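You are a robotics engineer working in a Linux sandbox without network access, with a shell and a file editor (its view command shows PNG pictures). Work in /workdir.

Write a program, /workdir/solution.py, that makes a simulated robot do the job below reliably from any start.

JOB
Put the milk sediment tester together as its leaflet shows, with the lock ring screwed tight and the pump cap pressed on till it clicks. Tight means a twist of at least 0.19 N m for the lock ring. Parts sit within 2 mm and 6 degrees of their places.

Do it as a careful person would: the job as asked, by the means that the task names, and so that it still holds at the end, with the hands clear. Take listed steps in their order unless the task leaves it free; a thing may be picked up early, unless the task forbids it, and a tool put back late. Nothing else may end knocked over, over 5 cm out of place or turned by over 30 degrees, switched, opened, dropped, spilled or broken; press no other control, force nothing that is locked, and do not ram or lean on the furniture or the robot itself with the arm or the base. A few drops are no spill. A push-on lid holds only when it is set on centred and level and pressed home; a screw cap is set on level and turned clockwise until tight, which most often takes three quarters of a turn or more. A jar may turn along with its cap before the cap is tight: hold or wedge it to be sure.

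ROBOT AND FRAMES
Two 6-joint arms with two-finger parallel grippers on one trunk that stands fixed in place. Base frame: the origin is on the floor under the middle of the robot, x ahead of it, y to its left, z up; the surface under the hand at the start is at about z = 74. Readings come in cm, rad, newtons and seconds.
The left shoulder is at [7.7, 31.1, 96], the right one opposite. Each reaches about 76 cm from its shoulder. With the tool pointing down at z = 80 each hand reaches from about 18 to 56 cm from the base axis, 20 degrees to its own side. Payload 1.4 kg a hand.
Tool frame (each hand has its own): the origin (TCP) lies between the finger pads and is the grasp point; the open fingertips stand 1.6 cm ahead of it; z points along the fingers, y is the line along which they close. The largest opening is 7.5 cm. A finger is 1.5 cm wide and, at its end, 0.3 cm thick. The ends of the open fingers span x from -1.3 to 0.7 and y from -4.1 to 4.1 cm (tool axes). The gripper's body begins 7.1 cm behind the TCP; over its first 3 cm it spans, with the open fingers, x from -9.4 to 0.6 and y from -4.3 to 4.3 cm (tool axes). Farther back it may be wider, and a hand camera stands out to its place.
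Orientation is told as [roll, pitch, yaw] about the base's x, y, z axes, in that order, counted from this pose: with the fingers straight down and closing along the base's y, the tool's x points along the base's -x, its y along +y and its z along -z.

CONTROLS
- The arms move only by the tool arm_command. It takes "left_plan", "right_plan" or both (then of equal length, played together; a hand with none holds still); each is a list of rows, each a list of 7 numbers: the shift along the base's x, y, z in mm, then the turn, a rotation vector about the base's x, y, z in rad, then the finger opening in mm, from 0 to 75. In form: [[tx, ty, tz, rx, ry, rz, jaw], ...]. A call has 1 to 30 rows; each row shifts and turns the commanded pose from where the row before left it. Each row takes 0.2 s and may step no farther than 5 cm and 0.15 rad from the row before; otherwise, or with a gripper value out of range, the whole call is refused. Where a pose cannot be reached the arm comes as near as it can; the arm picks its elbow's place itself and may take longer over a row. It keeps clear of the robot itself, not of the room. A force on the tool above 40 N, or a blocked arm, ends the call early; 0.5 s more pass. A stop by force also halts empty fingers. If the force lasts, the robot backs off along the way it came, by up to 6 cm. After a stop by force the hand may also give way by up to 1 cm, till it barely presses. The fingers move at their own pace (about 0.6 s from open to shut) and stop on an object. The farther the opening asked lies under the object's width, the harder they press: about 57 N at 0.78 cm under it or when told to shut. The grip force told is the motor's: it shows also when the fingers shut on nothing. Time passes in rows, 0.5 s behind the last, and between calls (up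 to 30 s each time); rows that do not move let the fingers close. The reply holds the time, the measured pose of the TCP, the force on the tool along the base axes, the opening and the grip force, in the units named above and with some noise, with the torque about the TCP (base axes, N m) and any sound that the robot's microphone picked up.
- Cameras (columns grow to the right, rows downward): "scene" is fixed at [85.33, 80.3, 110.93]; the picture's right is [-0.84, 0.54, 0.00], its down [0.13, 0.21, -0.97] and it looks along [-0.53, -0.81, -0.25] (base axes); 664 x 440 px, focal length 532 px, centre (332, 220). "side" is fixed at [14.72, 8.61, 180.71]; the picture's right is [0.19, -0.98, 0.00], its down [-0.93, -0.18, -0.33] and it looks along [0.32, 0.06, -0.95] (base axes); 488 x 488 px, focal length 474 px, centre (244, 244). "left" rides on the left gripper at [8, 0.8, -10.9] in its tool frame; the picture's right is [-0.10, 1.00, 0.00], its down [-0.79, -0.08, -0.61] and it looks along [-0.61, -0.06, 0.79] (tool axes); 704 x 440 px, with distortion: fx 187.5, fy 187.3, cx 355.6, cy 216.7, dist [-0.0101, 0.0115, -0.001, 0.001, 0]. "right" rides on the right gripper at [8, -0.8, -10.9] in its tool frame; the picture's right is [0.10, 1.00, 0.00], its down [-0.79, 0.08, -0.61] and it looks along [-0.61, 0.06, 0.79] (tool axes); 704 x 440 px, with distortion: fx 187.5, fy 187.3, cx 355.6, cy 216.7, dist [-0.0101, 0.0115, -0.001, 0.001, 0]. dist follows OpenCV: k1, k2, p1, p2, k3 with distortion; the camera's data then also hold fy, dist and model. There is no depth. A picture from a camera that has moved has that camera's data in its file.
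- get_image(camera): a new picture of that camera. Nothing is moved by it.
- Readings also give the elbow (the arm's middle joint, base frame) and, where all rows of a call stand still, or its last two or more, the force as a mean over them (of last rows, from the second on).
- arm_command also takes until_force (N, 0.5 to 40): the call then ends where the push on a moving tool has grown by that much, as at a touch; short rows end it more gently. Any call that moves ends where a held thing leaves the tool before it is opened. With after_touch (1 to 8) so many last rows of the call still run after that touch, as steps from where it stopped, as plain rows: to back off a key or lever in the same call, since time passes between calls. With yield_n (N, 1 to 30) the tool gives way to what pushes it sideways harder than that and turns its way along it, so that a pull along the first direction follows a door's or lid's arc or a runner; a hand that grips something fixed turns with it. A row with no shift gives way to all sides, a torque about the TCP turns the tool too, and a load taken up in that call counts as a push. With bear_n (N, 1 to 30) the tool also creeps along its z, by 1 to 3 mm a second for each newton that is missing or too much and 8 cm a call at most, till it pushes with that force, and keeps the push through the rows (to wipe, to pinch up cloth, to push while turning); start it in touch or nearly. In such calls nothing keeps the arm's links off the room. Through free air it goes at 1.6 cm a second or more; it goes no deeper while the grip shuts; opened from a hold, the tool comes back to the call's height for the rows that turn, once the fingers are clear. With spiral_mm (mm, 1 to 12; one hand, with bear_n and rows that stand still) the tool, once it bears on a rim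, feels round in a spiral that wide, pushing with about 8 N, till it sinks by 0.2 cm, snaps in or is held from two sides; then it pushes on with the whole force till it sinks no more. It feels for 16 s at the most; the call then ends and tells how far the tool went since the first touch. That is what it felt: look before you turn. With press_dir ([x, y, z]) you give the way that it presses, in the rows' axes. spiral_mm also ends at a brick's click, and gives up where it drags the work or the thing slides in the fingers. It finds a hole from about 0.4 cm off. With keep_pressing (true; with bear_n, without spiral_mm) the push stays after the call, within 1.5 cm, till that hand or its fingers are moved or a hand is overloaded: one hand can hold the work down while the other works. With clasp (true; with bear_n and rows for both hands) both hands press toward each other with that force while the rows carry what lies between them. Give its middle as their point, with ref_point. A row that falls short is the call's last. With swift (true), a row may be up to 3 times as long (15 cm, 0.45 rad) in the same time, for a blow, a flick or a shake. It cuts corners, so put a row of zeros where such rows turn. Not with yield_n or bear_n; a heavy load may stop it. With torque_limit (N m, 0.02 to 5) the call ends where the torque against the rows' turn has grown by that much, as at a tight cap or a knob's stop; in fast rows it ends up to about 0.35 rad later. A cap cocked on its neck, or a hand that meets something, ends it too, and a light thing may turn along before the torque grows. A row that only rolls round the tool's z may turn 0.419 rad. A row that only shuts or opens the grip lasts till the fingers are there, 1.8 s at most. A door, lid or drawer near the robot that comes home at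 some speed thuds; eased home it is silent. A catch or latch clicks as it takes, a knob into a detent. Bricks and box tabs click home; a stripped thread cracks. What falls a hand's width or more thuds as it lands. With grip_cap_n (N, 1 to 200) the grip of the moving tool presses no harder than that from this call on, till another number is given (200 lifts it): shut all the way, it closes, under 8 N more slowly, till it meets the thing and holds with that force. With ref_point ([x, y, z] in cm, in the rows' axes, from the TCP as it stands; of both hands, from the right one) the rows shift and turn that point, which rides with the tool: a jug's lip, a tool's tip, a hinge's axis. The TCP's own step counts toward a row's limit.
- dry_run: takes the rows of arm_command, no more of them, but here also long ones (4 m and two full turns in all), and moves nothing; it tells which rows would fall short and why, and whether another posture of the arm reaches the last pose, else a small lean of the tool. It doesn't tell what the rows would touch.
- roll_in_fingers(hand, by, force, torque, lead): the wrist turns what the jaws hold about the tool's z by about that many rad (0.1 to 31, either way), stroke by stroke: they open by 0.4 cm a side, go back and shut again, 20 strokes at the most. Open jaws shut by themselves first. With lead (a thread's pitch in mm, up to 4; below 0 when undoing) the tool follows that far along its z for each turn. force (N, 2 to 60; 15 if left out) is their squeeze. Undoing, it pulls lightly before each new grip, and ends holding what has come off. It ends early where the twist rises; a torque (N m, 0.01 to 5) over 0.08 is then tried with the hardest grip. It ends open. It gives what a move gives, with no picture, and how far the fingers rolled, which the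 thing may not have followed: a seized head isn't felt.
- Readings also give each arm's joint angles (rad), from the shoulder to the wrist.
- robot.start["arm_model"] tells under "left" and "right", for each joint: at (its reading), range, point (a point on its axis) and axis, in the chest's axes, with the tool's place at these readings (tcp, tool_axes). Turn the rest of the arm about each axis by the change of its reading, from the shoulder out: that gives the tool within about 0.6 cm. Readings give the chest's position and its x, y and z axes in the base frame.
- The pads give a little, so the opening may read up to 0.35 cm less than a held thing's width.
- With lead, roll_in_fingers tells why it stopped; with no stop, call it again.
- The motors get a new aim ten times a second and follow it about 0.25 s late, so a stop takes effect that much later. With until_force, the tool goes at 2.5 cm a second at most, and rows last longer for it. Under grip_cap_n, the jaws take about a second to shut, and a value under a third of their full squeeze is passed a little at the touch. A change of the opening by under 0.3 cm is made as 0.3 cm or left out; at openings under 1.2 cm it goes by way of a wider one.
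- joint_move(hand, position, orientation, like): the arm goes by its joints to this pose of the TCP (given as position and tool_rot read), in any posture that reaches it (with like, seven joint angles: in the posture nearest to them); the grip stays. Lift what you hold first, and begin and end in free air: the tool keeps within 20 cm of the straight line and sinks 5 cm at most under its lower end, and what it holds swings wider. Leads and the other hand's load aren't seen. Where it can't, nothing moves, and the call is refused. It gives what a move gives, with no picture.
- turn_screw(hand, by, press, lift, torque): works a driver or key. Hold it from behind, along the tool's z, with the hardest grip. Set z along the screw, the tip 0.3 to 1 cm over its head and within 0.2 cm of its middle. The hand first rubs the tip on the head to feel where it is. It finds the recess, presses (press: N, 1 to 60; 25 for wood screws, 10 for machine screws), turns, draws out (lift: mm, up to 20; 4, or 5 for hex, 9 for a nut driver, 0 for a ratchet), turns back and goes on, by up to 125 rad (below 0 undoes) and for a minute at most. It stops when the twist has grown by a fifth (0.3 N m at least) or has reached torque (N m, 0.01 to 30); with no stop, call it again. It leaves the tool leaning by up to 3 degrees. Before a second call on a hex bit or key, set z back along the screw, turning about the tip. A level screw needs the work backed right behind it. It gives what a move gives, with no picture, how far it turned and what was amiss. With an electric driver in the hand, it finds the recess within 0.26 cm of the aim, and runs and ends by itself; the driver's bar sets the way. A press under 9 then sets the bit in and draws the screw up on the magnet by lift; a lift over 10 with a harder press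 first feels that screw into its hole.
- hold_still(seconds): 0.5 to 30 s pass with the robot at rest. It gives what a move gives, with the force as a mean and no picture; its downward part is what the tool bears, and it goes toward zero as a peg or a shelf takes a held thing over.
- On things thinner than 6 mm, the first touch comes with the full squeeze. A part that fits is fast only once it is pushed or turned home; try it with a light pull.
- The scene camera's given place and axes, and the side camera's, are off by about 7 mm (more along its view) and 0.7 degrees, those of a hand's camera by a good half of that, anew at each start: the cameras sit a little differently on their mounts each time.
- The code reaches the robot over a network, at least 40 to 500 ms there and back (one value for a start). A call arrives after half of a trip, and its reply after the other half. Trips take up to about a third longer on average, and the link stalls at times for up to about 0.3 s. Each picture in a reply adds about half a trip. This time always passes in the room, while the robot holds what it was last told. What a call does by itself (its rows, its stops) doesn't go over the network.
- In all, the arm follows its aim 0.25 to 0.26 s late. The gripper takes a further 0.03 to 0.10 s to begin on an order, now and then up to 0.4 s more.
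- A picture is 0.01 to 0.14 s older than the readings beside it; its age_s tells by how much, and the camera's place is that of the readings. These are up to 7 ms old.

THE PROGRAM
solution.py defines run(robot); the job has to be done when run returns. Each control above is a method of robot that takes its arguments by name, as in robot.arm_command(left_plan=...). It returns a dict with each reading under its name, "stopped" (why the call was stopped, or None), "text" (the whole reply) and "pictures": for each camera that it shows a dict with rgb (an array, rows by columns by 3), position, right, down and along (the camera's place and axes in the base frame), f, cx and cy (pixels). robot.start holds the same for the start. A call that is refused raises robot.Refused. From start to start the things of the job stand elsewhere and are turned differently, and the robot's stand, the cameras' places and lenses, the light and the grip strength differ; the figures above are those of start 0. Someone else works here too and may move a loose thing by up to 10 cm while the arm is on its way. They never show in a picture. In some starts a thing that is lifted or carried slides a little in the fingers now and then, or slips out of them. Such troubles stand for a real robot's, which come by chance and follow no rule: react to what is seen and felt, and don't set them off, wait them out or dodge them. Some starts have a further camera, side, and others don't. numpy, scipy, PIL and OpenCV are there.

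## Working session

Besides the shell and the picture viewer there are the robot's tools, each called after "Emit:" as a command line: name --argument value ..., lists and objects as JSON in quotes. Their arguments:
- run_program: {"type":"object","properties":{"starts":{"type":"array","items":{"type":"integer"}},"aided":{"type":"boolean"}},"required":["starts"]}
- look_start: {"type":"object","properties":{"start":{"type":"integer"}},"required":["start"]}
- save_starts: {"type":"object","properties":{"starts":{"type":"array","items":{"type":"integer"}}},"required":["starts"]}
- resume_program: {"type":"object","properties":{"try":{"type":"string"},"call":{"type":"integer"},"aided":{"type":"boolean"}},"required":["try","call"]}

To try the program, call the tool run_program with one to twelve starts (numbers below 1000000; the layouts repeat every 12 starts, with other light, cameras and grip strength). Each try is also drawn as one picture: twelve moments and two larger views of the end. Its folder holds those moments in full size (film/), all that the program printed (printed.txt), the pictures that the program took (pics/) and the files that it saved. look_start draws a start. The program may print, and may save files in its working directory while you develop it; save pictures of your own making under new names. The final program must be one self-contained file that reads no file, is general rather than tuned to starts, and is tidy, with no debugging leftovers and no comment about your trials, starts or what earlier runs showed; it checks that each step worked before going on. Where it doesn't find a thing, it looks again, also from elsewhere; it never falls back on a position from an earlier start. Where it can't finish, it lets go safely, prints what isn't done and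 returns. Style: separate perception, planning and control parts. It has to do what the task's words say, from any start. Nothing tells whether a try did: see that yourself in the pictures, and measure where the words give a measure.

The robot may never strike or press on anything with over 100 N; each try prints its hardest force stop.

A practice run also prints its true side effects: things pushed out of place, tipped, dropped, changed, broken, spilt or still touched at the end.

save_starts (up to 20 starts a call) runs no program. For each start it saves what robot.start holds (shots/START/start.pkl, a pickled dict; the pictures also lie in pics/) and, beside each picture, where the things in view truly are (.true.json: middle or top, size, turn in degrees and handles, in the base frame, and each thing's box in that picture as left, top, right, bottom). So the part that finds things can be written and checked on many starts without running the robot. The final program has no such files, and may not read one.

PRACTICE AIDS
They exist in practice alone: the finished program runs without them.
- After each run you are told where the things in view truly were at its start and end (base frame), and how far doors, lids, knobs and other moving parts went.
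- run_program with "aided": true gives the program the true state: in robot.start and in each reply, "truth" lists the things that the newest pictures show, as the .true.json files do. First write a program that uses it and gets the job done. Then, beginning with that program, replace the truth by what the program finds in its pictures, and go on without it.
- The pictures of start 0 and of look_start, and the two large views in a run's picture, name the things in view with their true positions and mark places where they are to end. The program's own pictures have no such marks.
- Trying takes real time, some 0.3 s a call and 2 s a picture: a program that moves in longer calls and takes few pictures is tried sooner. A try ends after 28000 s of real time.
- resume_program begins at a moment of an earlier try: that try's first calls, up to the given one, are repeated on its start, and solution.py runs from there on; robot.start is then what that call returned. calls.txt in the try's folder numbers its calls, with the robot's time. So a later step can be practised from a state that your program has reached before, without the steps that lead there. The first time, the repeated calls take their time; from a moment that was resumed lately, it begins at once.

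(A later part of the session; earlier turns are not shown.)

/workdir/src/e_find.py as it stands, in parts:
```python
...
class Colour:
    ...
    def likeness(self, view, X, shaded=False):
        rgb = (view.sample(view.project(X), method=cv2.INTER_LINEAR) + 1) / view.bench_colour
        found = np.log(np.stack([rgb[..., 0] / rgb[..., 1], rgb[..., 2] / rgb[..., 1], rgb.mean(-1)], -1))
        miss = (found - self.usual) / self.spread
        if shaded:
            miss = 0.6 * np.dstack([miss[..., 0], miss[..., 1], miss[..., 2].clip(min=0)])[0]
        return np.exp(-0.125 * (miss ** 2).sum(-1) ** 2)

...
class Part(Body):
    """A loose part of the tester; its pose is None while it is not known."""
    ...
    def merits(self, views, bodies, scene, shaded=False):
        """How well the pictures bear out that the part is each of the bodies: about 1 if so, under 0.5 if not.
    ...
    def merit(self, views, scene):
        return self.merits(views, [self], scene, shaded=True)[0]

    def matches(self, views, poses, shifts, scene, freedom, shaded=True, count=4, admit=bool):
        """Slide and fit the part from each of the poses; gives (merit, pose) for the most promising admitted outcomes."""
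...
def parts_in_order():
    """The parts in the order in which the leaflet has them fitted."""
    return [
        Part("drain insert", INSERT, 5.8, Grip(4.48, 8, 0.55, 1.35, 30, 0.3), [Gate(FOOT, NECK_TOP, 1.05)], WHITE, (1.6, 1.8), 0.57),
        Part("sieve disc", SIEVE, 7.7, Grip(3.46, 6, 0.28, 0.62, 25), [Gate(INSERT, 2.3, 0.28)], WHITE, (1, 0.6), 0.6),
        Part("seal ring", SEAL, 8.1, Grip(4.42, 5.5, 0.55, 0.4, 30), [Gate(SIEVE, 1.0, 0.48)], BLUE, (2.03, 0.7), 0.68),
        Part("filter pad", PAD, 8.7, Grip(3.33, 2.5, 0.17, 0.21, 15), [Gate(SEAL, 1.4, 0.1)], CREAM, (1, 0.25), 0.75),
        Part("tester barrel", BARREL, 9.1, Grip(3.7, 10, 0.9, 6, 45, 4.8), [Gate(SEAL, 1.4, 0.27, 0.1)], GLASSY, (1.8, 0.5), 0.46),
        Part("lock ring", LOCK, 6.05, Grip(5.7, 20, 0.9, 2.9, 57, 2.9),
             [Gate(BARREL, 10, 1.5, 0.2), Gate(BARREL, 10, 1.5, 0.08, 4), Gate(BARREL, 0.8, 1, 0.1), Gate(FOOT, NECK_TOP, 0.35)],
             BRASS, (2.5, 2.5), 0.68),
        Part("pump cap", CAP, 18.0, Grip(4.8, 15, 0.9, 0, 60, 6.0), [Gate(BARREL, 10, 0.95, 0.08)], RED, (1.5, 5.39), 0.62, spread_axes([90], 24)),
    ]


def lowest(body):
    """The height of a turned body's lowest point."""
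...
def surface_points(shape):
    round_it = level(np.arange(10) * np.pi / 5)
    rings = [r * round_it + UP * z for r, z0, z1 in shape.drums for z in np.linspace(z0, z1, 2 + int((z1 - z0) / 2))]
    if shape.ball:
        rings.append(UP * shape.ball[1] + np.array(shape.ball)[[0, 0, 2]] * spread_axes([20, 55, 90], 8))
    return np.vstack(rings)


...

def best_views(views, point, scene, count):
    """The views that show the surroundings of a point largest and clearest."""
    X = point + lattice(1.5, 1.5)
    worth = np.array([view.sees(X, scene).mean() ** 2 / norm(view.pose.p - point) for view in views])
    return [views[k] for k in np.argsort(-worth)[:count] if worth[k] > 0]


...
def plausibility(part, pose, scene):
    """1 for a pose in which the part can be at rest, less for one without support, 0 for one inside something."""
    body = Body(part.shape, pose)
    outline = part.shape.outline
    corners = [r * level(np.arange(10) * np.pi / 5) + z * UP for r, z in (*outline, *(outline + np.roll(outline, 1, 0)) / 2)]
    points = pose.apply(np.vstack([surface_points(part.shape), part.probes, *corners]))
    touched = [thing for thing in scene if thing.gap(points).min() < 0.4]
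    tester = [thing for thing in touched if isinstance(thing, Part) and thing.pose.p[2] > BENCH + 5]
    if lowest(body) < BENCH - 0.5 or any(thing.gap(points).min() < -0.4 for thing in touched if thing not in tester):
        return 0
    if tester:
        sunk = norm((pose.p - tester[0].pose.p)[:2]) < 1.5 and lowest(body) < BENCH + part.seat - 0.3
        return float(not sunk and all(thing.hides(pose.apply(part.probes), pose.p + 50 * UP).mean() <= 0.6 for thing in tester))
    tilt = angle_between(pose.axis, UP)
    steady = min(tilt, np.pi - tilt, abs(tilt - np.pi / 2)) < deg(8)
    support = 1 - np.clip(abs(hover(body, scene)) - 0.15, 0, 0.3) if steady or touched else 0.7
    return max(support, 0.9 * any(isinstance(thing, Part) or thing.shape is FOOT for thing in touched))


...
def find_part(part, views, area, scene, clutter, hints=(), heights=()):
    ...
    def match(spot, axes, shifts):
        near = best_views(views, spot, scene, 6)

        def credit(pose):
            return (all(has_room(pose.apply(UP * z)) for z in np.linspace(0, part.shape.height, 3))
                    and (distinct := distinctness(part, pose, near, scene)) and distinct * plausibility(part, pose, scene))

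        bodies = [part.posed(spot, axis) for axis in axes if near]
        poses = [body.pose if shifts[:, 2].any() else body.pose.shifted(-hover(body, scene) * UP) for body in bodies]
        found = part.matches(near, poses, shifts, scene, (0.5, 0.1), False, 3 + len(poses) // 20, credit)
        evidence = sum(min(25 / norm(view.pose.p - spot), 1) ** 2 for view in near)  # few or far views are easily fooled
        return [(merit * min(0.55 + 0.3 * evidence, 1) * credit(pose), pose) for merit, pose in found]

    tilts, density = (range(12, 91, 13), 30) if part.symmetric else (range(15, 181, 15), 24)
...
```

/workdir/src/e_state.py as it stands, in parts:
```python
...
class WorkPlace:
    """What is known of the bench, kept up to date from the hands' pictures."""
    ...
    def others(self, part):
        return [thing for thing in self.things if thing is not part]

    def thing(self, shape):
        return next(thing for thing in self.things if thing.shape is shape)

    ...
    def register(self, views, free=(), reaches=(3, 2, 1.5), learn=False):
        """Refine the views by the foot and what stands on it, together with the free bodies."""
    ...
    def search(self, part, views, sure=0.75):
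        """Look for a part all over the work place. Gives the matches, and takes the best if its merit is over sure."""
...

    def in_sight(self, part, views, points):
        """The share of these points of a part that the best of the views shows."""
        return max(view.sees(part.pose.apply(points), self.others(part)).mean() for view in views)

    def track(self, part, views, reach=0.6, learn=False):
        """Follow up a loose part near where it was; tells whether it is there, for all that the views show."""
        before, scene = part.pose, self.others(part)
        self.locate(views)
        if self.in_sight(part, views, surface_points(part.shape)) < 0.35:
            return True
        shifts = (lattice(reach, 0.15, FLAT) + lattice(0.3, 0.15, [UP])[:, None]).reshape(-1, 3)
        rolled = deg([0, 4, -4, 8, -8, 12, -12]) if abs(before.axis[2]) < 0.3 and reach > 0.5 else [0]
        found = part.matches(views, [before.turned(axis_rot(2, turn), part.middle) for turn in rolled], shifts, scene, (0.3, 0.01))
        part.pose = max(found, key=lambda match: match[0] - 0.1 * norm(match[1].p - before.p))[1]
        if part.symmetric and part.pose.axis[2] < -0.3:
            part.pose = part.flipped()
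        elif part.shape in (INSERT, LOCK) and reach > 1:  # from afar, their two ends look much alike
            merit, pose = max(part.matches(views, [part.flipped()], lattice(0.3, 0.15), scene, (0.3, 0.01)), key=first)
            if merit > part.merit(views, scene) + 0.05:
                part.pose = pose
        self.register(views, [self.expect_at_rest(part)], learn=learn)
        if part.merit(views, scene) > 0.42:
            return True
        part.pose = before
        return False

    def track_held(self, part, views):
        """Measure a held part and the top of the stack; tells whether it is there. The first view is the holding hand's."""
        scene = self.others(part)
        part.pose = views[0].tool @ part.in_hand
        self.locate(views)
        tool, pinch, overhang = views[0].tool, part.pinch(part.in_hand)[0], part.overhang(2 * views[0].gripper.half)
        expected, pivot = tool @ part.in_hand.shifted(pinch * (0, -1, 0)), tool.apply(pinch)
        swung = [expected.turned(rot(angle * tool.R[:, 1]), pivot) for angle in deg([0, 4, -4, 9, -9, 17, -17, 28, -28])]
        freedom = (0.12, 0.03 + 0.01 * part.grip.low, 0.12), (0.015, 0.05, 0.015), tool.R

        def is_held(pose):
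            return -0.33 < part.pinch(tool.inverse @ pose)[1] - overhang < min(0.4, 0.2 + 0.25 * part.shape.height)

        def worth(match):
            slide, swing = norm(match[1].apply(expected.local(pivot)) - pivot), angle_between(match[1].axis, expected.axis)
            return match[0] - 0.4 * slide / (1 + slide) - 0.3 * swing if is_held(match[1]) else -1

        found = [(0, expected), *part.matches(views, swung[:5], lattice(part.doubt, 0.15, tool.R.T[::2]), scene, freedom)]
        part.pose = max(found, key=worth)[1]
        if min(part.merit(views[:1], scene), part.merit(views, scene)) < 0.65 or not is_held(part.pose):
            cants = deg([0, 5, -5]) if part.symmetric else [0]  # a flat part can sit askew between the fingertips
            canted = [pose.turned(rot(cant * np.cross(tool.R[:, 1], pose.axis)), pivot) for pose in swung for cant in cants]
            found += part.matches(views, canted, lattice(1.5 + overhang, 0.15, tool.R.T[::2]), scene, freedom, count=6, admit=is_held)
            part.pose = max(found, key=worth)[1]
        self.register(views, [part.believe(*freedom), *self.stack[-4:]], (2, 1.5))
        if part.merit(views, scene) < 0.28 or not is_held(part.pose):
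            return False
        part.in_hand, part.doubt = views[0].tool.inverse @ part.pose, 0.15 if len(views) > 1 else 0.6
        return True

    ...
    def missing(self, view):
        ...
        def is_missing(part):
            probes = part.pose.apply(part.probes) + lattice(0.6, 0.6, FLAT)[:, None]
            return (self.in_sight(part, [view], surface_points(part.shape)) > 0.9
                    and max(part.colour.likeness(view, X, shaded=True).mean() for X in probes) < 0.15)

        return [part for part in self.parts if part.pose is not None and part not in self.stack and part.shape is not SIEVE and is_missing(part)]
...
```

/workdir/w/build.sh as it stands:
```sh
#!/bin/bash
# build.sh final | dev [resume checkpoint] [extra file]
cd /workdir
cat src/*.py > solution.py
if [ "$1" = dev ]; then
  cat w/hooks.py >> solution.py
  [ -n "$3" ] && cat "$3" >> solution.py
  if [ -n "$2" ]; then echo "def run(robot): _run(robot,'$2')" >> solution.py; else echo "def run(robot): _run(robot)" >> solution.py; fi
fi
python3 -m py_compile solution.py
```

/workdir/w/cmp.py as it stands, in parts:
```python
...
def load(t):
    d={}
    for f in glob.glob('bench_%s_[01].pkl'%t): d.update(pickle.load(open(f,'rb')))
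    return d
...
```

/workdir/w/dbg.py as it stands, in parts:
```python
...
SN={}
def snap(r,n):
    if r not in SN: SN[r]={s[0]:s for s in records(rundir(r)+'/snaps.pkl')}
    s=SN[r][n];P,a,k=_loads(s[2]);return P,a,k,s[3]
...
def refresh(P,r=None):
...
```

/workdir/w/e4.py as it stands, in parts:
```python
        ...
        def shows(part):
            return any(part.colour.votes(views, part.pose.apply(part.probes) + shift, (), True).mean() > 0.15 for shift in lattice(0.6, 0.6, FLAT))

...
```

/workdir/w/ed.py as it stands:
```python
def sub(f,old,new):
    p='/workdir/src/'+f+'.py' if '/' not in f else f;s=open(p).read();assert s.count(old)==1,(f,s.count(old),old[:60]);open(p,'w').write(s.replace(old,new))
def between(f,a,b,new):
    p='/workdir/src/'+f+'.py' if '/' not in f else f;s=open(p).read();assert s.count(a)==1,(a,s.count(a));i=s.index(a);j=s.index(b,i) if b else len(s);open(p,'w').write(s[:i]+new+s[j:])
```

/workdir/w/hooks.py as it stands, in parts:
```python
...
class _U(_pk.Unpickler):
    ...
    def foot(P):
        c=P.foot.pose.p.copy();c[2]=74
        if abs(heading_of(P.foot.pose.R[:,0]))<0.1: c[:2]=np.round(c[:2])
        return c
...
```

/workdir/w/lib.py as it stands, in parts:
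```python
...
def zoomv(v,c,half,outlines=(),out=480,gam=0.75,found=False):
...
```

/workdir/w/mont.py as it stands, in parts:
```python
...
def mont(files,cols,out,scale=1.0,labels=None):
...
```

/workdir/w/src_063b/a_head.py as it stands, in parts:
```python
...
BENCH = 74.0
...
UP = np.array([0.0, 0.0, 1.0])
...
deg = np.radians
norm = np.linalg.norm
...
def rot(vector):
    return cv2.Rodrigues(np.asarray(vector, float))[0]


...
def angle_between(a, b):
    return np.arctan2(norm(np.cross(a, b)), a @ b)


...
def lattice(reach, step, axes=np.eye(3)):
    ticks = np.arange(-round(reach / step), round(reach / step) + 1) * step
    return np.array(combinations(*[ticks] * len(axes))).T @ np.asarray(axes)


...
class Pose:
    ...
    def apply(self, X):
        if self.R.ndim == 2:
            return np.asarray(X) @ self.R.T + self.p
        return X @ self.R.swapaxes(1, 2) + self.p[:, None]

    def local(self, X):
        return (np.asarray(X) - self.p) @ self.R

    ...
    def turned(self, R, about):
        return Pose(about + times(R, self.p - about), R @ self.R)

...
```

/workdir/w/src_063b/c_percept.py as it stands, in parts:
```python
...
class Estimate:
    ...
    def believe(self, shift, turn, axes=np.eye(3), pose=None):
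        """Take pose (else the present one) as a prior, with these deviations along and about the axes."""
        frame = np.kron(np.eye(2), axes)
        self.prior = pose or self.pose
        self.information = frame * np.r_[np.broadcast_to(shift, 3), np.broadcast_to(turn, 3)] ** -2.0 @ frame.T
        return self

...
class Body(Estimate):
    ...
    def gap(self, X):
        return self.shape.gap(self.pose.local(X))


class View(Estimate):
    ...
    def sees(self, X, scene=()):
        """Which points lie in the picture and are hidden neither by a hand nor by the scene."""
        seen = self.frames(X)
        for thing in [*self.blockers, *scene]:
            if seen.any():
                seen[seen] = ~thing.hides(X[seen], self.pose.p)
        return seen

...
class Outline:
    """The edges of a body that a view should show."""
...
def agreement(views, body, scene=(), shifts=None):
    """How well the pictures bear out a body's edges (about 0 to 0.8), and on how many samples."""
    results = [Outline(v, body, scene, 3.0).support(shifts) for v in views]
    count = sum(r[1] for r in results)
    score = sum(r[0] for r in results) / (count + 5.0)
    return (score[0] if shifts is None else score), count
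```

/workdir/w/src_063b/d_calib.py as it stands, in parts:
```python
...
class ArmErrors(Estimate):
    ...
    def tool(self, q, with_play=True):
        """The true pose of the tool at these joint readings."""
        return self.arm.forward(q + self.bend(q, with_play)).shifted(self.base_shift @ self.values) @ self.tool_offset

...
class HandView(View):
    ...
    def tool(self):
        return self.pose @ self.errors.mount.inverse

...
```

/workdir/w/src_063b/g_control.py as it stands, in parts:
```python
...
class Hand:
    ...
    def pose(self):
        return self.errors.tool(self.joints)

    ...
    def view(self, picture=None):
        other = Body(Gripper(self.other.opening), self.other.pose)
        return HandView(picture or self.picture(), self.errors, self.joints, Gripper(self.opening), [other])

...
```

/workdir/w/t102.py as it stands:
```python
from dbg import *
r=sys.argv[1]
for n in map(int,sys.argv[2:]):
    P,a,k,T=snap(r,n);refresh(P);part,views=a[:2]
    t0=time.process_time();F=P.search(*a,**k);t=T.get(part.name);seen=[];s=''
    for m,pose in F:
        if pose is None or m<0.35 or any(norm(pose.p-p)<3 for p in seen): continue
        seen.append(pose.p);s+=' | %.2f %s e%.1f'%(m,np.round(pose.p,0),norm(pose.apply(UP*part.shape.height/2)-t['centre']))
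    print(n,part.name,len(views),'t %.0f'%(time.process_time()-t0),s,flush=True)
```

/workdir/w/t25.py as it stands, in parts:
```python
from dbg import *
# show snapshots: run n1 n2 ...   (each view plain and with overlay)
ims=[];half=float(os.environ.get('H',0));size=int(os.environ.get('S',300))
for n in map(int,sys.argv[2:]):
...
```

```bash
cd /workdir/w; python3 cmp.py old new diff; cat bench_new?.log
```

```text
1464 cases of [3378, 1464]
inspect    drain  n= 15 | merit [1.12 1.17 1.22] err 1.12 good-rej 0 bad-acc 1 t 0.7 | merit [1.09 1.14 1.19] err 1.11 good-rej 0 bad-acc 1 t 0.7
inspect    filter n= 17 | merit [0.97 0.99 1.04] err 0.91 good-rej 0 bad-acc 1 t 0.8 | merit [0.98 1.   1.03] err 0.92 good-rej 0 bad-acc 1 t 0.8
inspect    lock r n= 15 | merit [0.82 0.86 0.91] err 0.86 good-rej 0 bad-acc 1 t 1.2 | merit [0.86 0.9  0.93] err 0.83 good-rej 0 bad-acc 1 t 1.2
inspect    pump c n= 15 | merit [0.97 1.04 1.09] err 1.57 good-rej 0 bad-acc 1 t 1.0 | merit [0.99 1.07 1.15] err 1.57 good-rej 0 bad-acc 1 t 1.0
inspect    seal r n= 15 | merit [0.96 0.97 1.  ] err 0.74 good-rej 0 bad-acc 1 t 0.8 | merit [0.97 0.99 1.01] err 0.75 good-rej 0 bad-acc 1 t 0.8
inspect    sieve  n= 15 | merit [0.64 0.85 0.93] err 0.97 good-rej 0 bad-acc 1 t 0.7 | merit [0.83 0.95 0.99] err 0.99 good-rej 0 bad-acc 1 t 0.7
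inspect    tester n= 16 | merit [1.13 1.16 1.19] err 1.22 good-rej 0 bad-acc 2 t 1.2 | merit [0.74 1.23 1.27] err 1.36 good-rej 1 bad-acc 1 t 1.3
search     drain  n= 19 | merit [0.87 0.92 1.18] err 1.39 good-rej 0 bad-acc 0 t 1.2 | merit [0.88 0.94 1.12] err 1.26 good-rej 0 bad-acc 0 t 1.4
search     filter n= 16 | merit [0.87 1.05 1.15] err 1.57 good-rej 0 bad-acc 0 t 2.1 | merit [0.86 1.02 1.14] err 1.51 good-rej 0 bad-acc 0 t 2.7
search     lock r n= 16 | merit [1.05 1.09 1.19] err 1.49 good-rej 0 bad-acc 0 t 1.3 | merit [1.05 1.12 1.2 ] err 1.47 good-rej 0 bad-acc 0 t 1.4
search     pump c n= 21 | merit [0.92 1.   1.13] err 1.64 good-rej 0 bad-acc 1 t 1.8 | merit [0.97 1.   1.17] err 1.59 good-rej 0 bad-acc 1 t 2.0
search     seal r n= 17 | merit [0.65 0.95 1.07] err 1.10 good-rej 2 bad-acc 0 t 3.3 | merit [0.68 1.01 1.13] err 1.10 good-rej 2 bad-acc 0 t 4.0
search     sieve  n= 16 | merit [0.69 0.77 1.02] err 1.02 good-rej 2 bad-acc 0 t 10.8 | merit [0.81 0.87 1.05] err 1.02 good-rej 0 bad-acc 0 t 13.7
search     tester n= 15 | merit [0.93 1.05 1.19] err 1.33 good-rej 0 bad-acc 0 t 1.9 | merit [1.04 1.12 1.26] err 1.33 good-rej 0 bad-acc 0 t 2.3
track      drain  n= 56 | merit [0.95 1.08 1.19] err 1.71 good-rej 1 bad-acc 0 t 0.4 | merit [0.99 1.09 1.19] err 1.71 good-rej 1 bad-acc 0 t 0.4
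track      filter n= 50 | merit [0.75 0.85 1.  ] err 1.07 good-rej 0 bad-acc 3 t 0.4 | merit [0.74 0.82 0.97] err 1.04 good-rej 0 bad-acc 3 t 0.4
track      lock r n= 55 | merit [0.82 0.92 1.02] err 1.88 good-rej 0 bad-acc 3 t 0.5 | merit [0.99 1.03 1.1 ] err 1.64 good-rej 0 bad-acc 3 t 0.5
track      pump c n=140 | merit [0.97 1.02 1.12] err 1.85 good-rej 0 bad-acc 17 t 0.5 | merit [0.99 1.08 1.16] err 1.85 good-rej 0 bad-acc 17 t 0.5
track      seal r n= 50 | merit [1.05 1.08 1.12] err 1.07 good-rej 0 bad-acc 5 t 0.3 | merit [1.08 1.11 1.14] err 1.07 good-rej 0 bad-acc 5 t 0.3
track      sieve  n= 50 | merit [0.7  0.83 1.11] err 1.20 good-rej 0 bad-acc 3 t 0.4 | merit [0.75 0.89 1.08] err 1.22 good-rej 0 bad-acc 3 t 0.4
track      tester n= 55 | merit [1.04 1.18 1.28] err 1.94 good-rej 0 bad-acc 3 t 0.5 | merit [1.18 1.28 1.37] err 1.94 good-rej 0 bad-acc 3 t 0.5
track_held drain  n=104 | merit [0.75 0.83 0.91] err 1.25 good-rej 0 bad-acc 10 t 0.6 | merit [0.75 0.84 0.93] err 1.20 good-rej 0 bad-acc 10 t 0.6
track_held filter n=106 | merit [0.5  0.59 0.68] err 1.14 good-rej 0 bad-acc 7 t 0.7 | merit [0.53 0.62 0.69] err 1.16 good-rej 0 bad-acc 8 t 0.9
track_held lock r n=209 | merit [0.91 0.97 1.02] err 1.32 good-rej 0 bad-acc 13 t 0.9 | merit [0.97 1.02 1.08] err 1.32 good-rej 0 bad-acc 13 t 1.0
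track_held pump c n=111 | merit [0.92 1.02 1.1 ] err 1.80 good-rej 0 bad-acc 10 t 0.7 | merit [0.93 1.07 1.13] err 1.84 good-rej 0 bad-acc 10 t 0.8
track_held seal r n= 82 | merit [0.83 0.91 1.04] err 1.04 good-rej 0 bad-acc 8 t 0.7 | merit [0.86 0.92 1.05] err 1.04 good-rej 0 bad-acc 8 t 0.7
track_held sieve  n= 77 | merit [0.59 0.79 0.92] err 1.22 good-rej 0 bad-acc 6 t 0.6 | merit [0.61 0.82 0.94] err 1.22 good-rej 0 bad-acc 7 t 0.6
track_held tester n= 91 | merit [1.04 1.17 1.22] err 1.44 good-rej 0 bad-acc 5 t 1.0 | merit [1.12 1.26 1.34] err 1.45 good-rej 0 bad-acc 5 t 1.1
054 243 98 inspect tester nv 2 | ok  0.69 [-2. -5.  2.] tilt 12/12 | REJ 0.55 [1. 3. 1.] tilt 12/12
054 248 24 track_held sieve  nv 2 | ok  0.79 [ 1. -1.  0.] tilt 1/1 | ok  0.76 [ 4. -3. -0.] tilt 1/1
056 254 8 search sieve  nv 14 | REJ 0.69 [-0. -1. -1.] tilt 53/49 | ok  0.81 [-0. -1. -1.] tilt 53/49
056 254 9 search sieve  nv 14 | REJ 0.69 [-0. -1. -1.] tilt 53/49 | ok  0.81 [-0. -1. -1.] tilt 53/49
063 279 53 track_held filter nv 2 | ok  0.72 [ 0. -1. -0.] tilt 1/1 | ok  0.65 [ 3. -4. -2.] tilt 1/1
```

```bash
cd /workdir/w; export OMP_NUM_THREADS=1 OPENBLAS_NUM_THREADS=1; cat > t103.py <<'EOF'
from dbg import *
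for r,n in zip(sys.argv[1::2],map(int,sys.argv[2::2])):
    P,a,k,T=snap(r,n);refresh(P);part,views=a[:2];t=T[part.name]
    p0=[v.pose.p.copy() for v in views]
    om=Part.matches
    def m(self,*a,**k):
        f=om(self,*a,**k);print('  matches',[('%.2f'%x[0],np.round(10*(x[1].apply(UP*part.shape.height/2)-t['centre'])),round(np.degrees(angle_between(x[1].axis,UP)))) for x in f]);return f
    Part.matches=m
    ol=WorkPlace.locate
    def l(self,v,*a,**k):
        ol(self,v,*a,**k);print('  located',[np.round(10*(x.pose.p-p),1) for x,p in zip(v,p0)])
    WorkPlace.locate=l
    res=getattr(P,SN[r][n][1])(*a,**k);Part.matches=om;WorkPlace.locate=ol
    print(r,n,res,np.round(10*(part.middle-t['centre']),1),[round(part.merit([v],P.others(part)),2) for v in views],[np.round(10*(x.pose.p-p),1) for x,p in zip(views,p0)])
EOF
python3 t103.py 054_start248 24 063_start279 53; echo OLD; SRC=/workdir/w/src_062 python3 t103.py 054_start248 24 063_start279 53; grep -n "#2[2-6] " ../runs/054_start248/log.txt; grep -n "#5[1-5] " ../runs/063_start279/log.txt
```

```text
  located [array([ 1.1,  1.2, -0.2]), array([-0. ,  0.1,  0. ])]
  matches [('0.76', array([ 3., -3., -0.]), 1), ('0.83', array([ 0., -1., -0.]), 1), ('0.80', array([ 4., -5., -1.]), 1), ('0.56', array([ 3., -3., -2.]), 6)]
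054_start248 24 True [ 2.8 -3.2 -0.4] [np.float64(0.97), np.float64(0.3)] [array([ 1.1,  1.2, -0.2]), array([-0. ,  0.2, -0. ])]
  located [array([ 0.3,  0.3, -0.4]), array([ 0. ,  0.1, -0.1])]
  matches [('0.69', array([ 0., -2.,  0.]), 8), ('0.74', array([-2.,  0., -1.]), 1), ('0.70', array([-2., -0., -1.]), 1), ('0.66', array([ 0., -2., -2.]), 1)]
063_start279 53 True [ 0.2 -2.4 -2. ] [np.float64(0.81), np.float64(0.22)] [array([ 0.2,  0.2, -0.3]), array([-0. ,  0.1, -0. ])]
OLD
  located [array([ 1.1,  1.2, -0.2]), array([-0. ,  0.1,  0. ])]
  matches [('0.78', array([ 0., -1.,  0.]), 1), ('0.79', array([ 0., -1., -0.]), 1), ('0.76', array([ 4., -5., -1.]), 1), ('0.61', array([ 3., -3., -2.]), 6)]
054_start248 24 True [ 0.2 -0.8 -0.1] [np.float64(0.87), np.float64(0.59)] [array([ 1.2,  1.2, -0.3]), array([-0.1,  0.1,  0.2])]
  located [array([ 0.3,  0.3, -0.4]), array([ 0. ,  0.1, -0.1])]
  matches [('0.59', array([ 0., -2.,  0.]), 8), ('0.69', array([-2.,  0., -1.]), 1), ('0.63', array([-2., -0., -1.]), 1), ('0.57', array([ 0., -2., -2.]), 1)]
063_start279 53 True [-2.8  0.8 -0.7] [np.float64(0.72), np.float64(0.49)] [array([ 0.2,  0.2, -0.3]), array([-0. ,  0.1, -0.1])]
29:[138 257s] #22 held sieve  0.92 off [  0.5 136.  -40.9] tilt 30.5/30  est-true [ 2.  -1.8 -2. ] tilt 31/30 in hand [ 1.13 -0.01  2.05]
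31:[149 275s] #23 held sieve  0.83 off [-3.6 -1.9 25.2] tilt 0.6/1 true off [-7.  1. 25.] in hand [1.13 0.01 2.06]
32:[154 282s] #24 held sieve  0.79 off [ 0.1  3.3 26.4] tilt 0.8/1 true off [-1.  4. 26.] in hand [ 1.3  -0.01  1.78]
33:[160 289s] #25 held sieve  0.79 off [ 0.7 -0.6 26.2] tilt 0.8/1 true off [ 0.  0. 26.] in hand [ 1.3  -0.01  1.78]
34:[167 298s] #26 held sieve  0.68 off [ 0.4 -0.5  8.5] tilt 0.6/1 true off [-1.  0.  8.] in hand [1.3  0.   1.77]
74:[313 481s] #51 held filter 0.55 off [-0.5 -1.  14.5] tilt 1.3/0 true off [-4.  4. 17.] in hand [ 0.19 -0.03  1.9 ]
75:[316 483s] #52 held filter 0.57 off [-1.9  0.6 12.6] tilt 1.1/0 true off [-5.  4. 14.] in hand [ 0.3  -0.02  1.73]
76:[321 488s] #53 held filter 0.72 off [-6.   4.4 17.7] tilt 1.1/1 true off [-6.  5. 18.] in hand [ 0.52 -0.02  1.37]
77:[326 492s] #54 held filter 0.68 off [-0.7  0.6 18.6] tilt 1.2/1 true off [ 0.  1. 19.] in hand [ 0.55 -0.02  1.32]
78:[329 495s] #55 held filter 0.69 off [-0.8  0.5 15.5] tilt 1.2/1 true off [ 0.  1. 16.] in hand [ 0.55 -0.01  1.33]
```

```bash
cd /workdir/w; pgrep -af bench.py; python3 cmp.py old new diff | cut -c1-220; cat bench_new?.log
```

```text
3278 cases of [3378, 3278]
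inspect    drain  n= 32 | merit [1.09 1.18 1.22] err 1.00 good-rej 0 bad-acc 1 t 0.8 | merit [1.08 1.15 1.18] err 0.99 good-rej 0 bad-acc 1 t 0.7
inspect    filter n= 34 | merit [0.81 0.98 1.03] err 0.90 good-rej 0 bad-acc 1 t 0.8 | merit [0.83 0.98 1.03] err 0.91 good-rej 0 bad-acc 1 t 0.7
inspect    lock r n= 30 | merit [0.8  0.87 0.9 ] err 0.75 good-rej 0 bad-acc 1 t 1.2 | merit [0.84 0.9  0.93] err 0.74 good-rej 0 bad-acc 1 t 1.1
inspect    pump c n= 29 | merit [0.97 1.04 1.1 ] err 1.46 good-rej 0 bad-acc 1 t 1.0 | merit [0.99 1.07 1.15] err 1.45 good-rej 0 bad-acc 1 t 0.9
inspect    seal r n= 32 | merit [0.95 0.97 1.01] err 0.91 good-rej 0 bad-acc 1 t 0.8 | merit [0.97 0.99 1.02] err 0.92 good-rej 0 bad-acc 1 t 0.8
inspect    sieve  n= 37 | merit [0.62 0.84 0.93] err 1.01 good-rej 0 bad-acc 1 t 0.7 | merit [0.75 0.93 0.99] err 1.04 good-rej 0 bad-acc 1 t 0.6
inspect    tester n= 40 | merit [1.01 1.11 1.2 ] err 1.07 good-rej 0 bad-acc 2 t 1.2 | merit [0.9  1.18 1.27] err 1.15 good-rej 1 bad-acc 1 t 1.2
search     drain  n= 38 | merit [0.87 0.96 1.18] err 1.32 good-rej 0 bad-acc 0 t 1.2 | merit [0.87 0.96 1.17] err 1.25 good-rej 0 bad-acc 0 t 1.3
search     filter n= 34 | merit [0.95 1.12 1.15] err 1.46 good-rej 0 bad-acc 0 t 1.7 | merit [0.93 1.11 1.15] err 1.40 good-rej 0 bad-acc 0 t 1.9
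search     lock r n= 34 | merit [1.01 1.1  1.19] err 1.41 good-rej 0 bad-acc 0 t 1.3 | merit [1.01 1.12 1.2 ] err 1.39 good-rej 0 bad-acc 0 t 1.3
search     pump c n= 39 | merit [0.91 1.03 1.13] err 1.50 good-rej 0 bad-acc 1 t 2.0 | merit [0.95 1.02 1.18] err 1.46 good-rej 0 bad-acc 1 t 2.0
search     seal r n= 39 | merit [0.67 0.88 1.08] err 1.13 good-rej 5 bad-acc 0 t 3.5 | merit [0.71 0.93 1.14] err 1.13 good-rej 2 bad-acc 0 t 4.0
search     sieve  n= 43 | merit [0.68 0.79 1.14] err 1.04 good-rej 4 bad-acc 0 t 12.2 | merit [0.8  0.87 1.17] err 1.02 good-rej 0 bad-acc 1 t 17.1
search     tester n= 35 | merit [0.74 0.95 1.16] err 1.35 good-rej 1 bad-acc 0 t 6.0 | merit [0.71 1.02 1.23] err 1.35 good-rej 2 bad-acc 0 t 7.3
track      drain  n=116 | merit [0.88 1.06 1.19] err 1.65 good-rej 2 bad-acc 0 t 0.4 | merit [0.93 1.06 1.18] err 1.65 good-rej 2 bad-acc 0 t 0.3
track      filter n=103 | merit [0.78 0.86 1.02] err 1.02 good-rej 0 bad-acc 3 t 0.4 | merit [0.76 0.86 0.99] err 1.02 good-rej 0 bad-acc 3 t 0.4
track      lock r n=138 | merit [0.7  0.89 1.  ] err 1.78 good-rej 0 bad-acc 18 t 0.5 | merit [0.72 0.98 1.08] err 1.63 good-rej 0 bad-acc 18 t 0.5
track      pump c n=268 | merit [0.96 1.02 1.11] err 1.74 good-rej 0 bad-acc 20 t 0.5 | merit [0.97 1.07 1.15] err 1.74 good-rej 0 bad-acc 20 t 0.5
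track      seal r n=109 | merit [0.82 1.04 1.11] err 1.25 good-rej 0 bad-acc 6 t 0.4 | merit [0.9  1.07 1.13] err 1.24 good-rej 0 bad-acc 6 t 0.3
track      sieve  n=144 | merit [0.7  0.84 1.1 ] err 1.38 good-rej 0 bad-acc 23 t 0.4 | merit [0.74 0.87 1.08] err 1.42 good-rej 0 bad-acc 26 t 0.4
track      tester n=121 | merit [0.92 1.11 1.25] err 1.67 good-rej 0 bad-acc 3 t 0.5 | merit [0.95 1.2  1.35] err 1.67 good-rej 0 bad-acc 3 t 0.5
track_held drain  n=193 | merit [0.74 0.82 0.9 ] err 1.24 good-rej 0 bad-acc 10 t 0.6 | merit [0.75 0.84 0.91] err 1.23 good-rej 0 bad-acc 10 t 0.6
track_held filter n=201 | merit [0.46 0.58 0.67] err 1.14 good-rej 0 bad-acc 7 t 0.7 | merit [0.5  0.59 0.69] err 1.14 good-rej 0 bad-acc 8 t 0.8
track_held lock r n=621 | merit [0.89 0.95 1.02] err 1.31 good-rej 0 bad-acc 220 t 0.9 | merit [0.93 1.01 1.07] err 1.31 good-rej 0 bad-acc 220 t 0.9
track_held pump c n=233 | merit [0.73 0.96 1.08] err 1.67 good-rej 0 bad-acc 10 t 0.8 | merit [0.82 1.   1.11] err 1.71 good-rej 0 bad-acc 10 t 0.8
track_held seal r n=175 | merit [0.83 0.89 1.02] err 1.11 good-rej 0 bad-acc 8 t 0.7 | merit [0.84 0.91 1.04] err 1.13 good-rej 0 bad-acc 8 t 0.6
track_held sieve  n=172 | merit [0.65 0.79 0.9 ] err 1.14 good-rej 0 bad-acc 11 t 0.6 | merit [0.63 0.81 0.93] err 1.13 good-rej 0 bad-acc 7 t 0.6
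track_held tester n=188 | merit [1.03 1.13 1.22] err 1.33 good-rej 0 bad-acc 9 t 1.0 | merit [1.1  1.23 1.32] err 1.33 good-rej 0 bad-acc 9 t 1.0
054 243 98 inspect tester nv 2 | ok  0.69 [-2. -5.  2.] tilt 12/12 | REJ 0.55 [1. 3. 1.] tilt 12/12
054 248 24 track_held sieve  nv 2 | ok  0.79 [ 1. -1.  0.] tilt 1/1 | ok  0.76 [ 4. -3. -0.] tilt 1/1
054 249 3 search seal r nv 12 | REJ 0.73 [-0. -0. -1.] tilt 1/0 | ok  0.77 [-0. -0. -1.] tilt 1/0
054 251 320 search tester nv 6 | ok  0.77 [-4. -1.  0.] tilt 91/92 | REJ 0.73 [-4. -1.  0.] tilt 91/92
056 254 8 search sieve  nv 14 | REJ 0.69 [-0. -1. -1.] tilt 53/49 | ok  0.81 [-0. -1. -1.] tilt 53/49
056 254 9 search sieve  nv 14 | REJ 0.69 [-0. -1. -1.] tilt 53/49 | ok  0.81 [-0. -1. -1.] tilt 53/49
056 262 23 search sieve  nv 4 | REJ 0.71 [   14. -3419.   783.] tilt 76/90 | ok  0.79 [   16. -3418.   785.] tilt 70/90
063 278 8 search sieve  nv 14 | REJ 0.69 [-0. -1. -0.] tilt 51/49 | ok  0.80 [-0. -1. -0.] tilt 51/49
063 278 9 search sieve  nv 14 | REJ 0.67 [-1. -1. -0.] tilt 52/49 | ok  0.79 [-0. -1. -0.] tilt 51/49
063 278 23 track_held sieve  nv 1 | ok  0.49 [-1. -2. -6.] tilt 54/36 | ok  0.73 [-1.  0.  1.] tilt 36/36
063 278 24 track_held sieve  nv 2 | ok  0.47 [ 1. -1. -4.] tilt 1/18 | ok  0.92 [ 0. -0.  1.] tilt 17/18
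063 278 25 track_held sieve  nv 2 | ok  0.46 [ 1. -1. -5.] tilt 1/18 | ok  0.94 [ 0. -0.  0.] tilt 17/18
063 278 26 track_held sieve  nv 2 | ok  0.36 [ 2. -1. -4.] tilt 0/17 | ok  0.69 [ 1. -1.  1.] tilt 17/17
063 278 27 track_held sieve  nv 2 | ok  0.46 [ 2. -2. -5.] tilt 1/17 | ok  0.68 [-0.  0.  0.] tilt 17/17
063 278 33 track sieve  nv 1 | REJ 0.27 [ 45. 167.   4.] tilt 35/159 | ok  0.49 [ 50. 165.   4.] tilt 37/159
063 278 56 track sieve  nv 1 | REJ 0.23 [ 52. 132.   3.] tilt 27/159 | ok  0.46 [ 43. 134.   1.] tilt 25/159
063 278 59 track sieve  nv 1 | REJ 0.29 [ 47. 132.   4.] tilt 37/159 | ok  0.52 [ 35. 140.   3.] tilt 33/159
063 278 65 track sieve  nv 1 | REJ 0.32 [ 45. 156.   4.] tilt 34/159 | ok  0.46 [ 52. 151.   4.] tilt 34/159
063 279 53 track_held filter nv 2 | ok  0.72 [ 0. -1. -0.] tilt 1/1 | ok  0.65 [ 3. -4. -2.] tilt 1/1
063 285 3 search seal r nv 12 | REJ 0.70 [-1. -1.  0.] tilt 3/0 | ok  0.74 [-1. -1.  0.] tilt 3/0
063 285 9 search seal r nv 14 | REJ 0.72 [-1. -1. -0.] tilt 1/0 | ok  0.76 [-1. -1. -0.] tilt 1/0
063 285 27 track sieve  nv 1 | ok  0.80 [-5. -4.  5.] tilt 0/0 | ok  0.81 [-4. -3.  3.] tilt 0/0
```

```bash
cd /workdir/w; export OMP_NUM_THREADS=1 OPENBLAS_NUM_THREADS=1; python3 - <<'EOF'
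import pickle,glob,collections,numpy as np
d={}
for f in glob.glob('bench_new_[01].pkl'): d.update(pickle.load(open(f,'rb')))
c=collections.Counter((k[0],o['name'],o['part'][:5]) for k,o in d.items() if np.linalg.norm(o['err'])>(3.5 if o['nv']==2 else 7) and o['name'] in('track_held',))
print(c)
EOF
S=260 python3 t25.py 056_start262 23; grep -n "#2[0-6] " ../runs/056_start262/log.txt
```

```text
Counter({('056_start256', 'track_held', 'lock '): 13, ('056_start256', 'track_held', 'drain'): 10, ('056_start256', 'track_held', 'pump '): 10, ('056_start256', 'track_held', 'seal '): 8, ('056_start256', 'track_held', 'teste'): 5, ('054_start251', 'track_held', 'teste'): 4, ('056_start256', 'track_held', 'sieve'): 4, ('056_start256', 'track_held', 'filte'): 4, ('063_start279', 'track_held', 'filte'): 4, ('054_start248', 'track_held', 'sieve'): 2})
23 search 0.7871656743194723 edges 0.47 n=142 colour 0.12 [   14.94 -3417.44   784.36] 90
26:[125 227s] #20 track sieve disc True 1.01  est-true [ 0.6  0.1 -0.5] tilt 49/49
28:[129 234s] #21 held sieve  0.82 off [-37.1 137.6 -37.2] tilt 41.5/41  est-true [ 0.2 -0.2  2.1] tilt 42/41 in hand [ 0.33 -0.03  2.05]
33:[147 280s] #22 held sieve  0.20 off [-0.7  0.8 -0.4] tilt 0.9/90 true off [  11. 3419. -804.] in hand [ 0.33 -0.03  2.05]
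35:[155 306s] #23 search sieve disc 4 0.71 [53.94  0.05 79.99]  est-true [   13.2 -3418.5   783.1] tilt 76/90
36:[163 355s] #24 search sieve disc 6 0.46 [ 69.13 -32.07  83.22] 
37:[168 398s] #25 search sieve disc 7 0.43 [ 69.84 -34.58  74.04] 
38:[177 451s] #26 search sieve disc 9 0.56 [65.76 30.63 74.29] 
```

View /workdir/w/a.png

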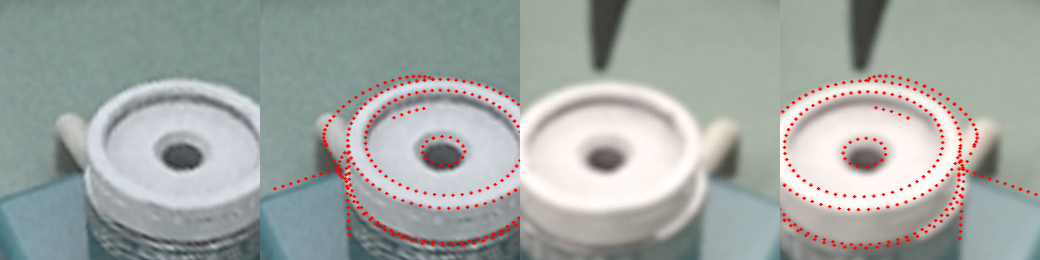

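```bash
cd /workdir/w; export OMP_NUM_THREADS=1 OPENBLAS_NUM_THREADS=1; pkill -f bench.py; cat > e2.py <<'EOF'
from ed import *
sub('e_find','WHITE, (1, 0.6), 0.6),','WHITE, (1, 0.6), 0.63),')
sub('e_find','''        return [(merit * min(0.55 + 0.3 * evidence, 1) * credit(pose), pose) for merit, pose in found]
''','''        return [(merit * min(0.55 + 0.3 * evidence, 0.5 + in_sight(near, Body(part.shape, pose), scene), 1) * credit(pose), pose)
                for merit, pose in found]
''')
sub('e_find','''def best_views(''','''def in_sight(views, body, scene):
    """The share of a body that the best of the views shows."""
    return max(view.sees(body.pose.apply(surface_points(body.shape)), scene).mean() for view in views)


def best_views(''')
between('e_state','''    def in_sight(''','''    def track(self''','')
sub('e_state','self.in_sight(part, views, surface_points(part.shape)) < 0.35','in_sight(views, part, scene) < 0.35')
sub('e_state','''            return (self.in_sight(part, [view], surface_points(part.shape)) > 0.9
                    and max(part.colour.likeness(view, X, shaded=True).mean() for X in probes) < 0.15)
''','''            return in_sight([view], part, self.others(part)) > 0.9 and max(part.colour.likeness(view, X, shaded=True).mean() for X in probes) < 0.15
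''')
between('e_state','''        def worth(match):''','''        self.register(views, [part.believe(*freedom), *self''','''        def weakest(pose):
            return min(part.merits([view], [Body(part.shape, pose)], scene, shaded=True)[0] for view in views)

        def worth(match):
            merit, pose = match
            slide, swing = norm(pose.apply(expected.local(pivot)) - pivot), angle_between(pose.axis, expected.axis)
            return 0.7 * merit + 0.3 * weakest(pose) - 0.4 * slide / (1 + slide) - 0.3 * swing if is_held(pose) else -1

        found = [(0, expected), *part.matches(views, swung[:5], lattice(part.doubt, 0.15, tool.R.T[::2]), scene, freedom)]
        merit, part.pose = max(found, key=worth)
        if min(merit, part.merit(views[:1], scene), weakest(part.pose) + 0.25) < 0.65 or not is_held(part.pose):
            cants = deg([0, 5, -5]) if part.symmetric else [0]  # a flat part can sit askew between the fingertips
            canted = [pose.turned(rot(cant * np.cross(tool.R[:, 1], pose.axis)), pivot) for pose in swung for cant in cants]
            found += part.matches(views, canted, lattice(1.5 + overhang, 0.15, tool.R.T[::2]), scene, freedom, count=6, admit=is_held)
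            part.pose = max(found, key=worth)[1]
''')
EOF
python3 e2.py; grep -n "in_sight" ../src/*.py | cut -c1-120; python3 t103.py 054_start248 24 063_start279 51 063_start279 52 063_start279 53  063_start278 23 063_start278 24 063_start278 26 | grep -v located;  python3 t102.py 056_start262 23
```

```text
../src/e_find.py:189:def in_sight(views, body, scene):
../src/e_find.py:310:        return [(merit * min(0.55 + 0.3 * evidence, 0.5 + in_sight(near, Body(part.shape, pose), sc
../src/e_state.py:145:        if in_sight(views, part, scene) < 0.35:
../src/e_state.py:228:            return in_sight([view], part, self.others(part)) > 0.9 and max(part.colour.likeness(vi
  matches [('0.72', array([ 3., -3., -0.]), 1), ('0.79', array([ 0., -1., -0.]), 1), ('0.76', array([ 4., -5., -1.]), 1), ('0.53', array([ 3., -3., -2.]), 6)]
054_start248 24 True [ 0.2 -0.8 -0.1] [np.float64(0.87), np.float64(0.52)] [array([ 1.2,  1.2, -0.3]), array([-0.1,  0.1,  0.2])]
  matches [('0.65', array([ 1., -4., -3.]), 1), ('0.65', array([ 1., -4., -3.]), 1), ('0.59', array([ 1., -4., -1.]), 7), ('0.65', array([ 1., -4., -3.]), 1)]
  matches [('0.79', array([-4.,  1., -1.]), 1), ('0.65', array([ 1., -4., -3.]), 1), ('0.08', array([ -3.,   1., -10.]), 17), ('0.64', array([ 1., -4., -3.]), 3), ('0.73', array([-4.,  2., -1.]), 3), ('0.79', array([-4.,  1., -1.]), 1)]
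063_start279 51 True [-3.9  1.3 -1.2] [np.float64(0.78), np.float64(0.46)] [array([-0. , -0.1,  0.4]), array([ 0. , -0. ,  0.3])]
  matches [('0.63', array([ 3., -5., -3.]), 2), ('0.68', array([ 1., -2., -2.]), 1), ('0.48', array([ 2., -3., -0.]), 7), ('0.62', array([ 3., -5., -3.]), 2)]
  matches [('0.63', array([ 3., -5., -3.]), 2), ('0.77', array([-3.,  1., -1.]), 1), ('0.77', array([-3.,  1., -1.]), 1), ('0.48', array([ 2., -3., -0.]), 7), ('0.65', array([ 1., -3., -2.]), 4), ('0.16', array([-3.,  2., -9.]), 28)]
063_start279 52 True [-2.8  1.5 -0.6] [np.float64(0.77), np.float64(0.44)] [array([ 0.1,  0.1, -0.1]), array([-0. ,  0.1,  0. ])]
  matches [('0.69', array([ 0., -2.,  0.]), 8), ('0.74', array([-2.,  0., -1.]), 1), ('0.70', array([-2., -0., -1.]), 1), ('0.66', array([ 0., -2., -2.]), 1)]
  matches [('0.76', array([-3.,  1., -1.]), 1), ('0.76', array([-3.,  1., -1.]), 1), ('0.74', array([-3.,  1., -1.]), 2), ('0.60', array([ 1., -2., -0.]), 8), ('0.60', array([-0., -2., -2.]), 5), ('0.60', array([ 4., -6., -3.]), 2)]
063_start279 53 True [ 0.2 -2.4 -2. ] [np.float64(0.81), np.float64(0.22)] [array([ 0.2,  0.2, -0.3]), array([-0. ,  0.1, -0. ])]
  matches [('0.57', array([-0., -1., -5.]), 49), ('0.54', array([-2., -1., -6.]), 56), ('0.57', array([-2., -1., -5.]), 53), ('0.46', array([ 2., -1., -5.]), 44)]
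  matches [('0.67', array([ 3.,  0., -4.]), 36), ('0.61', array([ 1., -1., -6.]), 46), ('0.69', array([-1.,  1.,  1.]), 36), ('0.39', array([8., 4., 9.]), 80), ('0.56', array([ 1.,  0., -1.]), 36), ('0.35', array([10.,  1., -1.]), 46)]
063_start278 23 True [-0.5  1.   0.6] [np.float64(0.7)] [array([-0.2,  0.4,  0. ])]
  matches [('0.47', array([ 2., -2.,  1.]), 12), ('0.39', array([ 2., -2.,  4.]), 1), ('0.32', array([-1.,  3., -6.]), 5), ('0.39', array([ 1., -0., -5.]), 0)]
  matches [('0.87', array([1., 0., 0.]), 17), ('0.76', array([ 2., -1.,  1.]), 17), ('0.78', array([1., 1., 1.]), 14), ('0.55', array([ 6., -5.,  1.]), 19), ('0.53', array([ 3., -1., -9.]), 16), ('0.52', array([ 5., -6.,  2.]), 25)]
063_start278 24 True [0.7 0.5 0.2] [np.float64(0.84), np.float64(0.81)] [array([0.1, 0. , 0.1]), array([-0.2,  0.1,  0.3])]
  matches [('0.38', array([ 2., -2., -6.]), 4), ('0.33', array([ 2., -2., -6.]), 3), ('0.33', array([ 2., -2., -6.]), 3), ('0.41', array([ 2., -1., -7.]), 10)]
  matches [('0.66', array([ 1., -0.,  0.]), 17), ('0.40', array([ 2., -2., -7.]), 10), ('0.44', array([-2.,  3., -7.]), 9), ('0.40', array([ 2., -1., -7.]), 10), ('0.62', array([ 1., -0.,  1.]), 17), ('0.38', array([-2.,  4., -7.]), 10)]
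063_start278 26 True [ 0.8 -0.1  0.4] [np.float64(0.73), np.float64(0.47)] [array([-0.1, -0.7,  0.1]), array([-0., -0.,  0.])]
23 sieve disc 4 t 33  | 0.75 [54.  0. 80.] e350.6 | 0.44 [49. 13. 76.] e337.3 | 0.39 [51. -1. 83.] e352.3
```

```bash
cd /workdir/w; export OMP_NUM_THREADS=1 OPENBLAS_NUM_THREADS=1; cat > t104.py <<'EOF'
from dbg import *
P,a,k,T=snap('056_start262',23);refresh(P);part,views=a[:2]
part.pose=P.search(part,views)[0][1];sc=P.others(part);ims=[]
print(part.pose.p-P.foot.pose.p,part.pose.axis,plausibility(part,part.pose,sc))
X=part.pose.apply(surface_points(part.shape));print([ (round(t.gap(X).min(),2)) for t in sc])
for v in views:
    print(v.sees(X,sc).mean(),agreement([v],part,sc),part.merit([v],sc))
    for oo in ((),[Outline(v,part,sc)]): ims.append(zoomv(v,part.middle,3.5,oo,260))
mont(ims,4,'a.png')
EOF
python3 t104.py
```

```text
[2.18 0.14 6.1 ] [0.94 0.01 0.35] 1.0
[np.float64(0.1), np.float64(9.47), np.float64(-0.37), np.float64(30.24), np.float64(15.22), np.float64(12.32), np.float64(19.81), np.float64(20.27)]
0.45 (np.float64(0.21438404299858785), np.float64(18.04782235413424)) 0.3153059053042589
0.3 (np.float64(0.42000088312756945), np.float64(15.29509137065098)) 0.6589346637321044
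0.75 (np.float64(0.43293891746821617), np.float64(49.89724260697753)) 0.7171849436623963
0.75 (np.float64(0.4926688867696639), np.float64(58.35940606735092)) 0.7820141059835936
```

View /workdir/w/a.png

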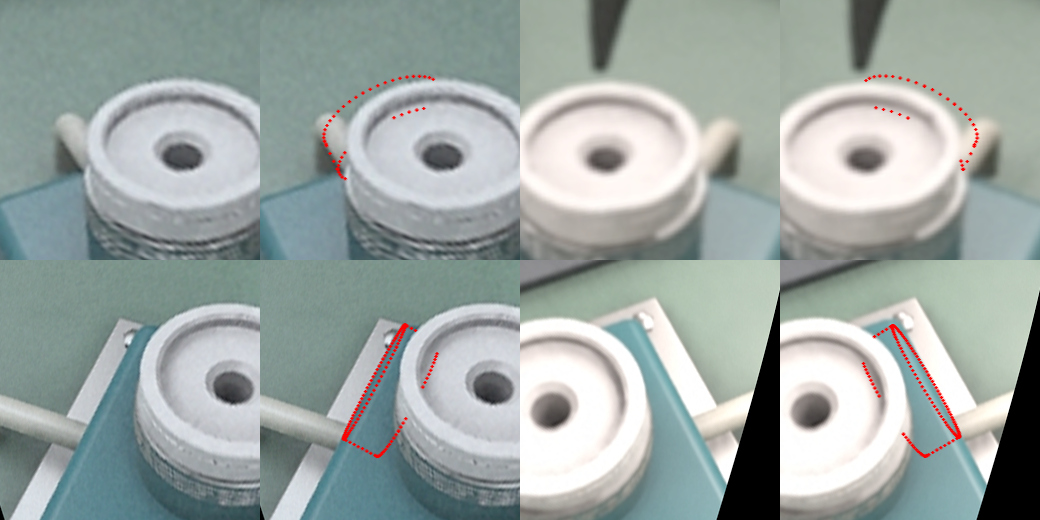

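```bash
cd /workdir/w; export OMP_NUM_THREADS=1 OPENBLAS_NUM_THREADS=1; cat > e3.py <<'EOF'
from ed import *
sub('e_find','''        sunk = norm((pose.p - tester[0].pose.p)[:2]) < 1.5 and lowest(body) < BENCH + part.seat - 0.3
''','''        within = norm((pose.p - tester[0].pose.p)[:2]) < 1.5 or min(thing.gap(points).min() for thing in tester) < -0.25
        sunk = within and lowest(body) < BENCH + part.seat - 0.3
''')
EOF
python3 e3.py; python3 t102.py 056_start262 23 & python3 t102.py 063_start278 35; wait; cd ..; w/build.sh dev
```

```text
35 sieve disc 4 t 31  | 0.61 [51. -5. 82.] e12.4 | 0.44 [64.  4. 76.] e16.8
23 sieve disc 4 t 34  | 0.44 [49. 13. 76.] e337.3 | 0.39 [51. -1. 83.] e352.3
```

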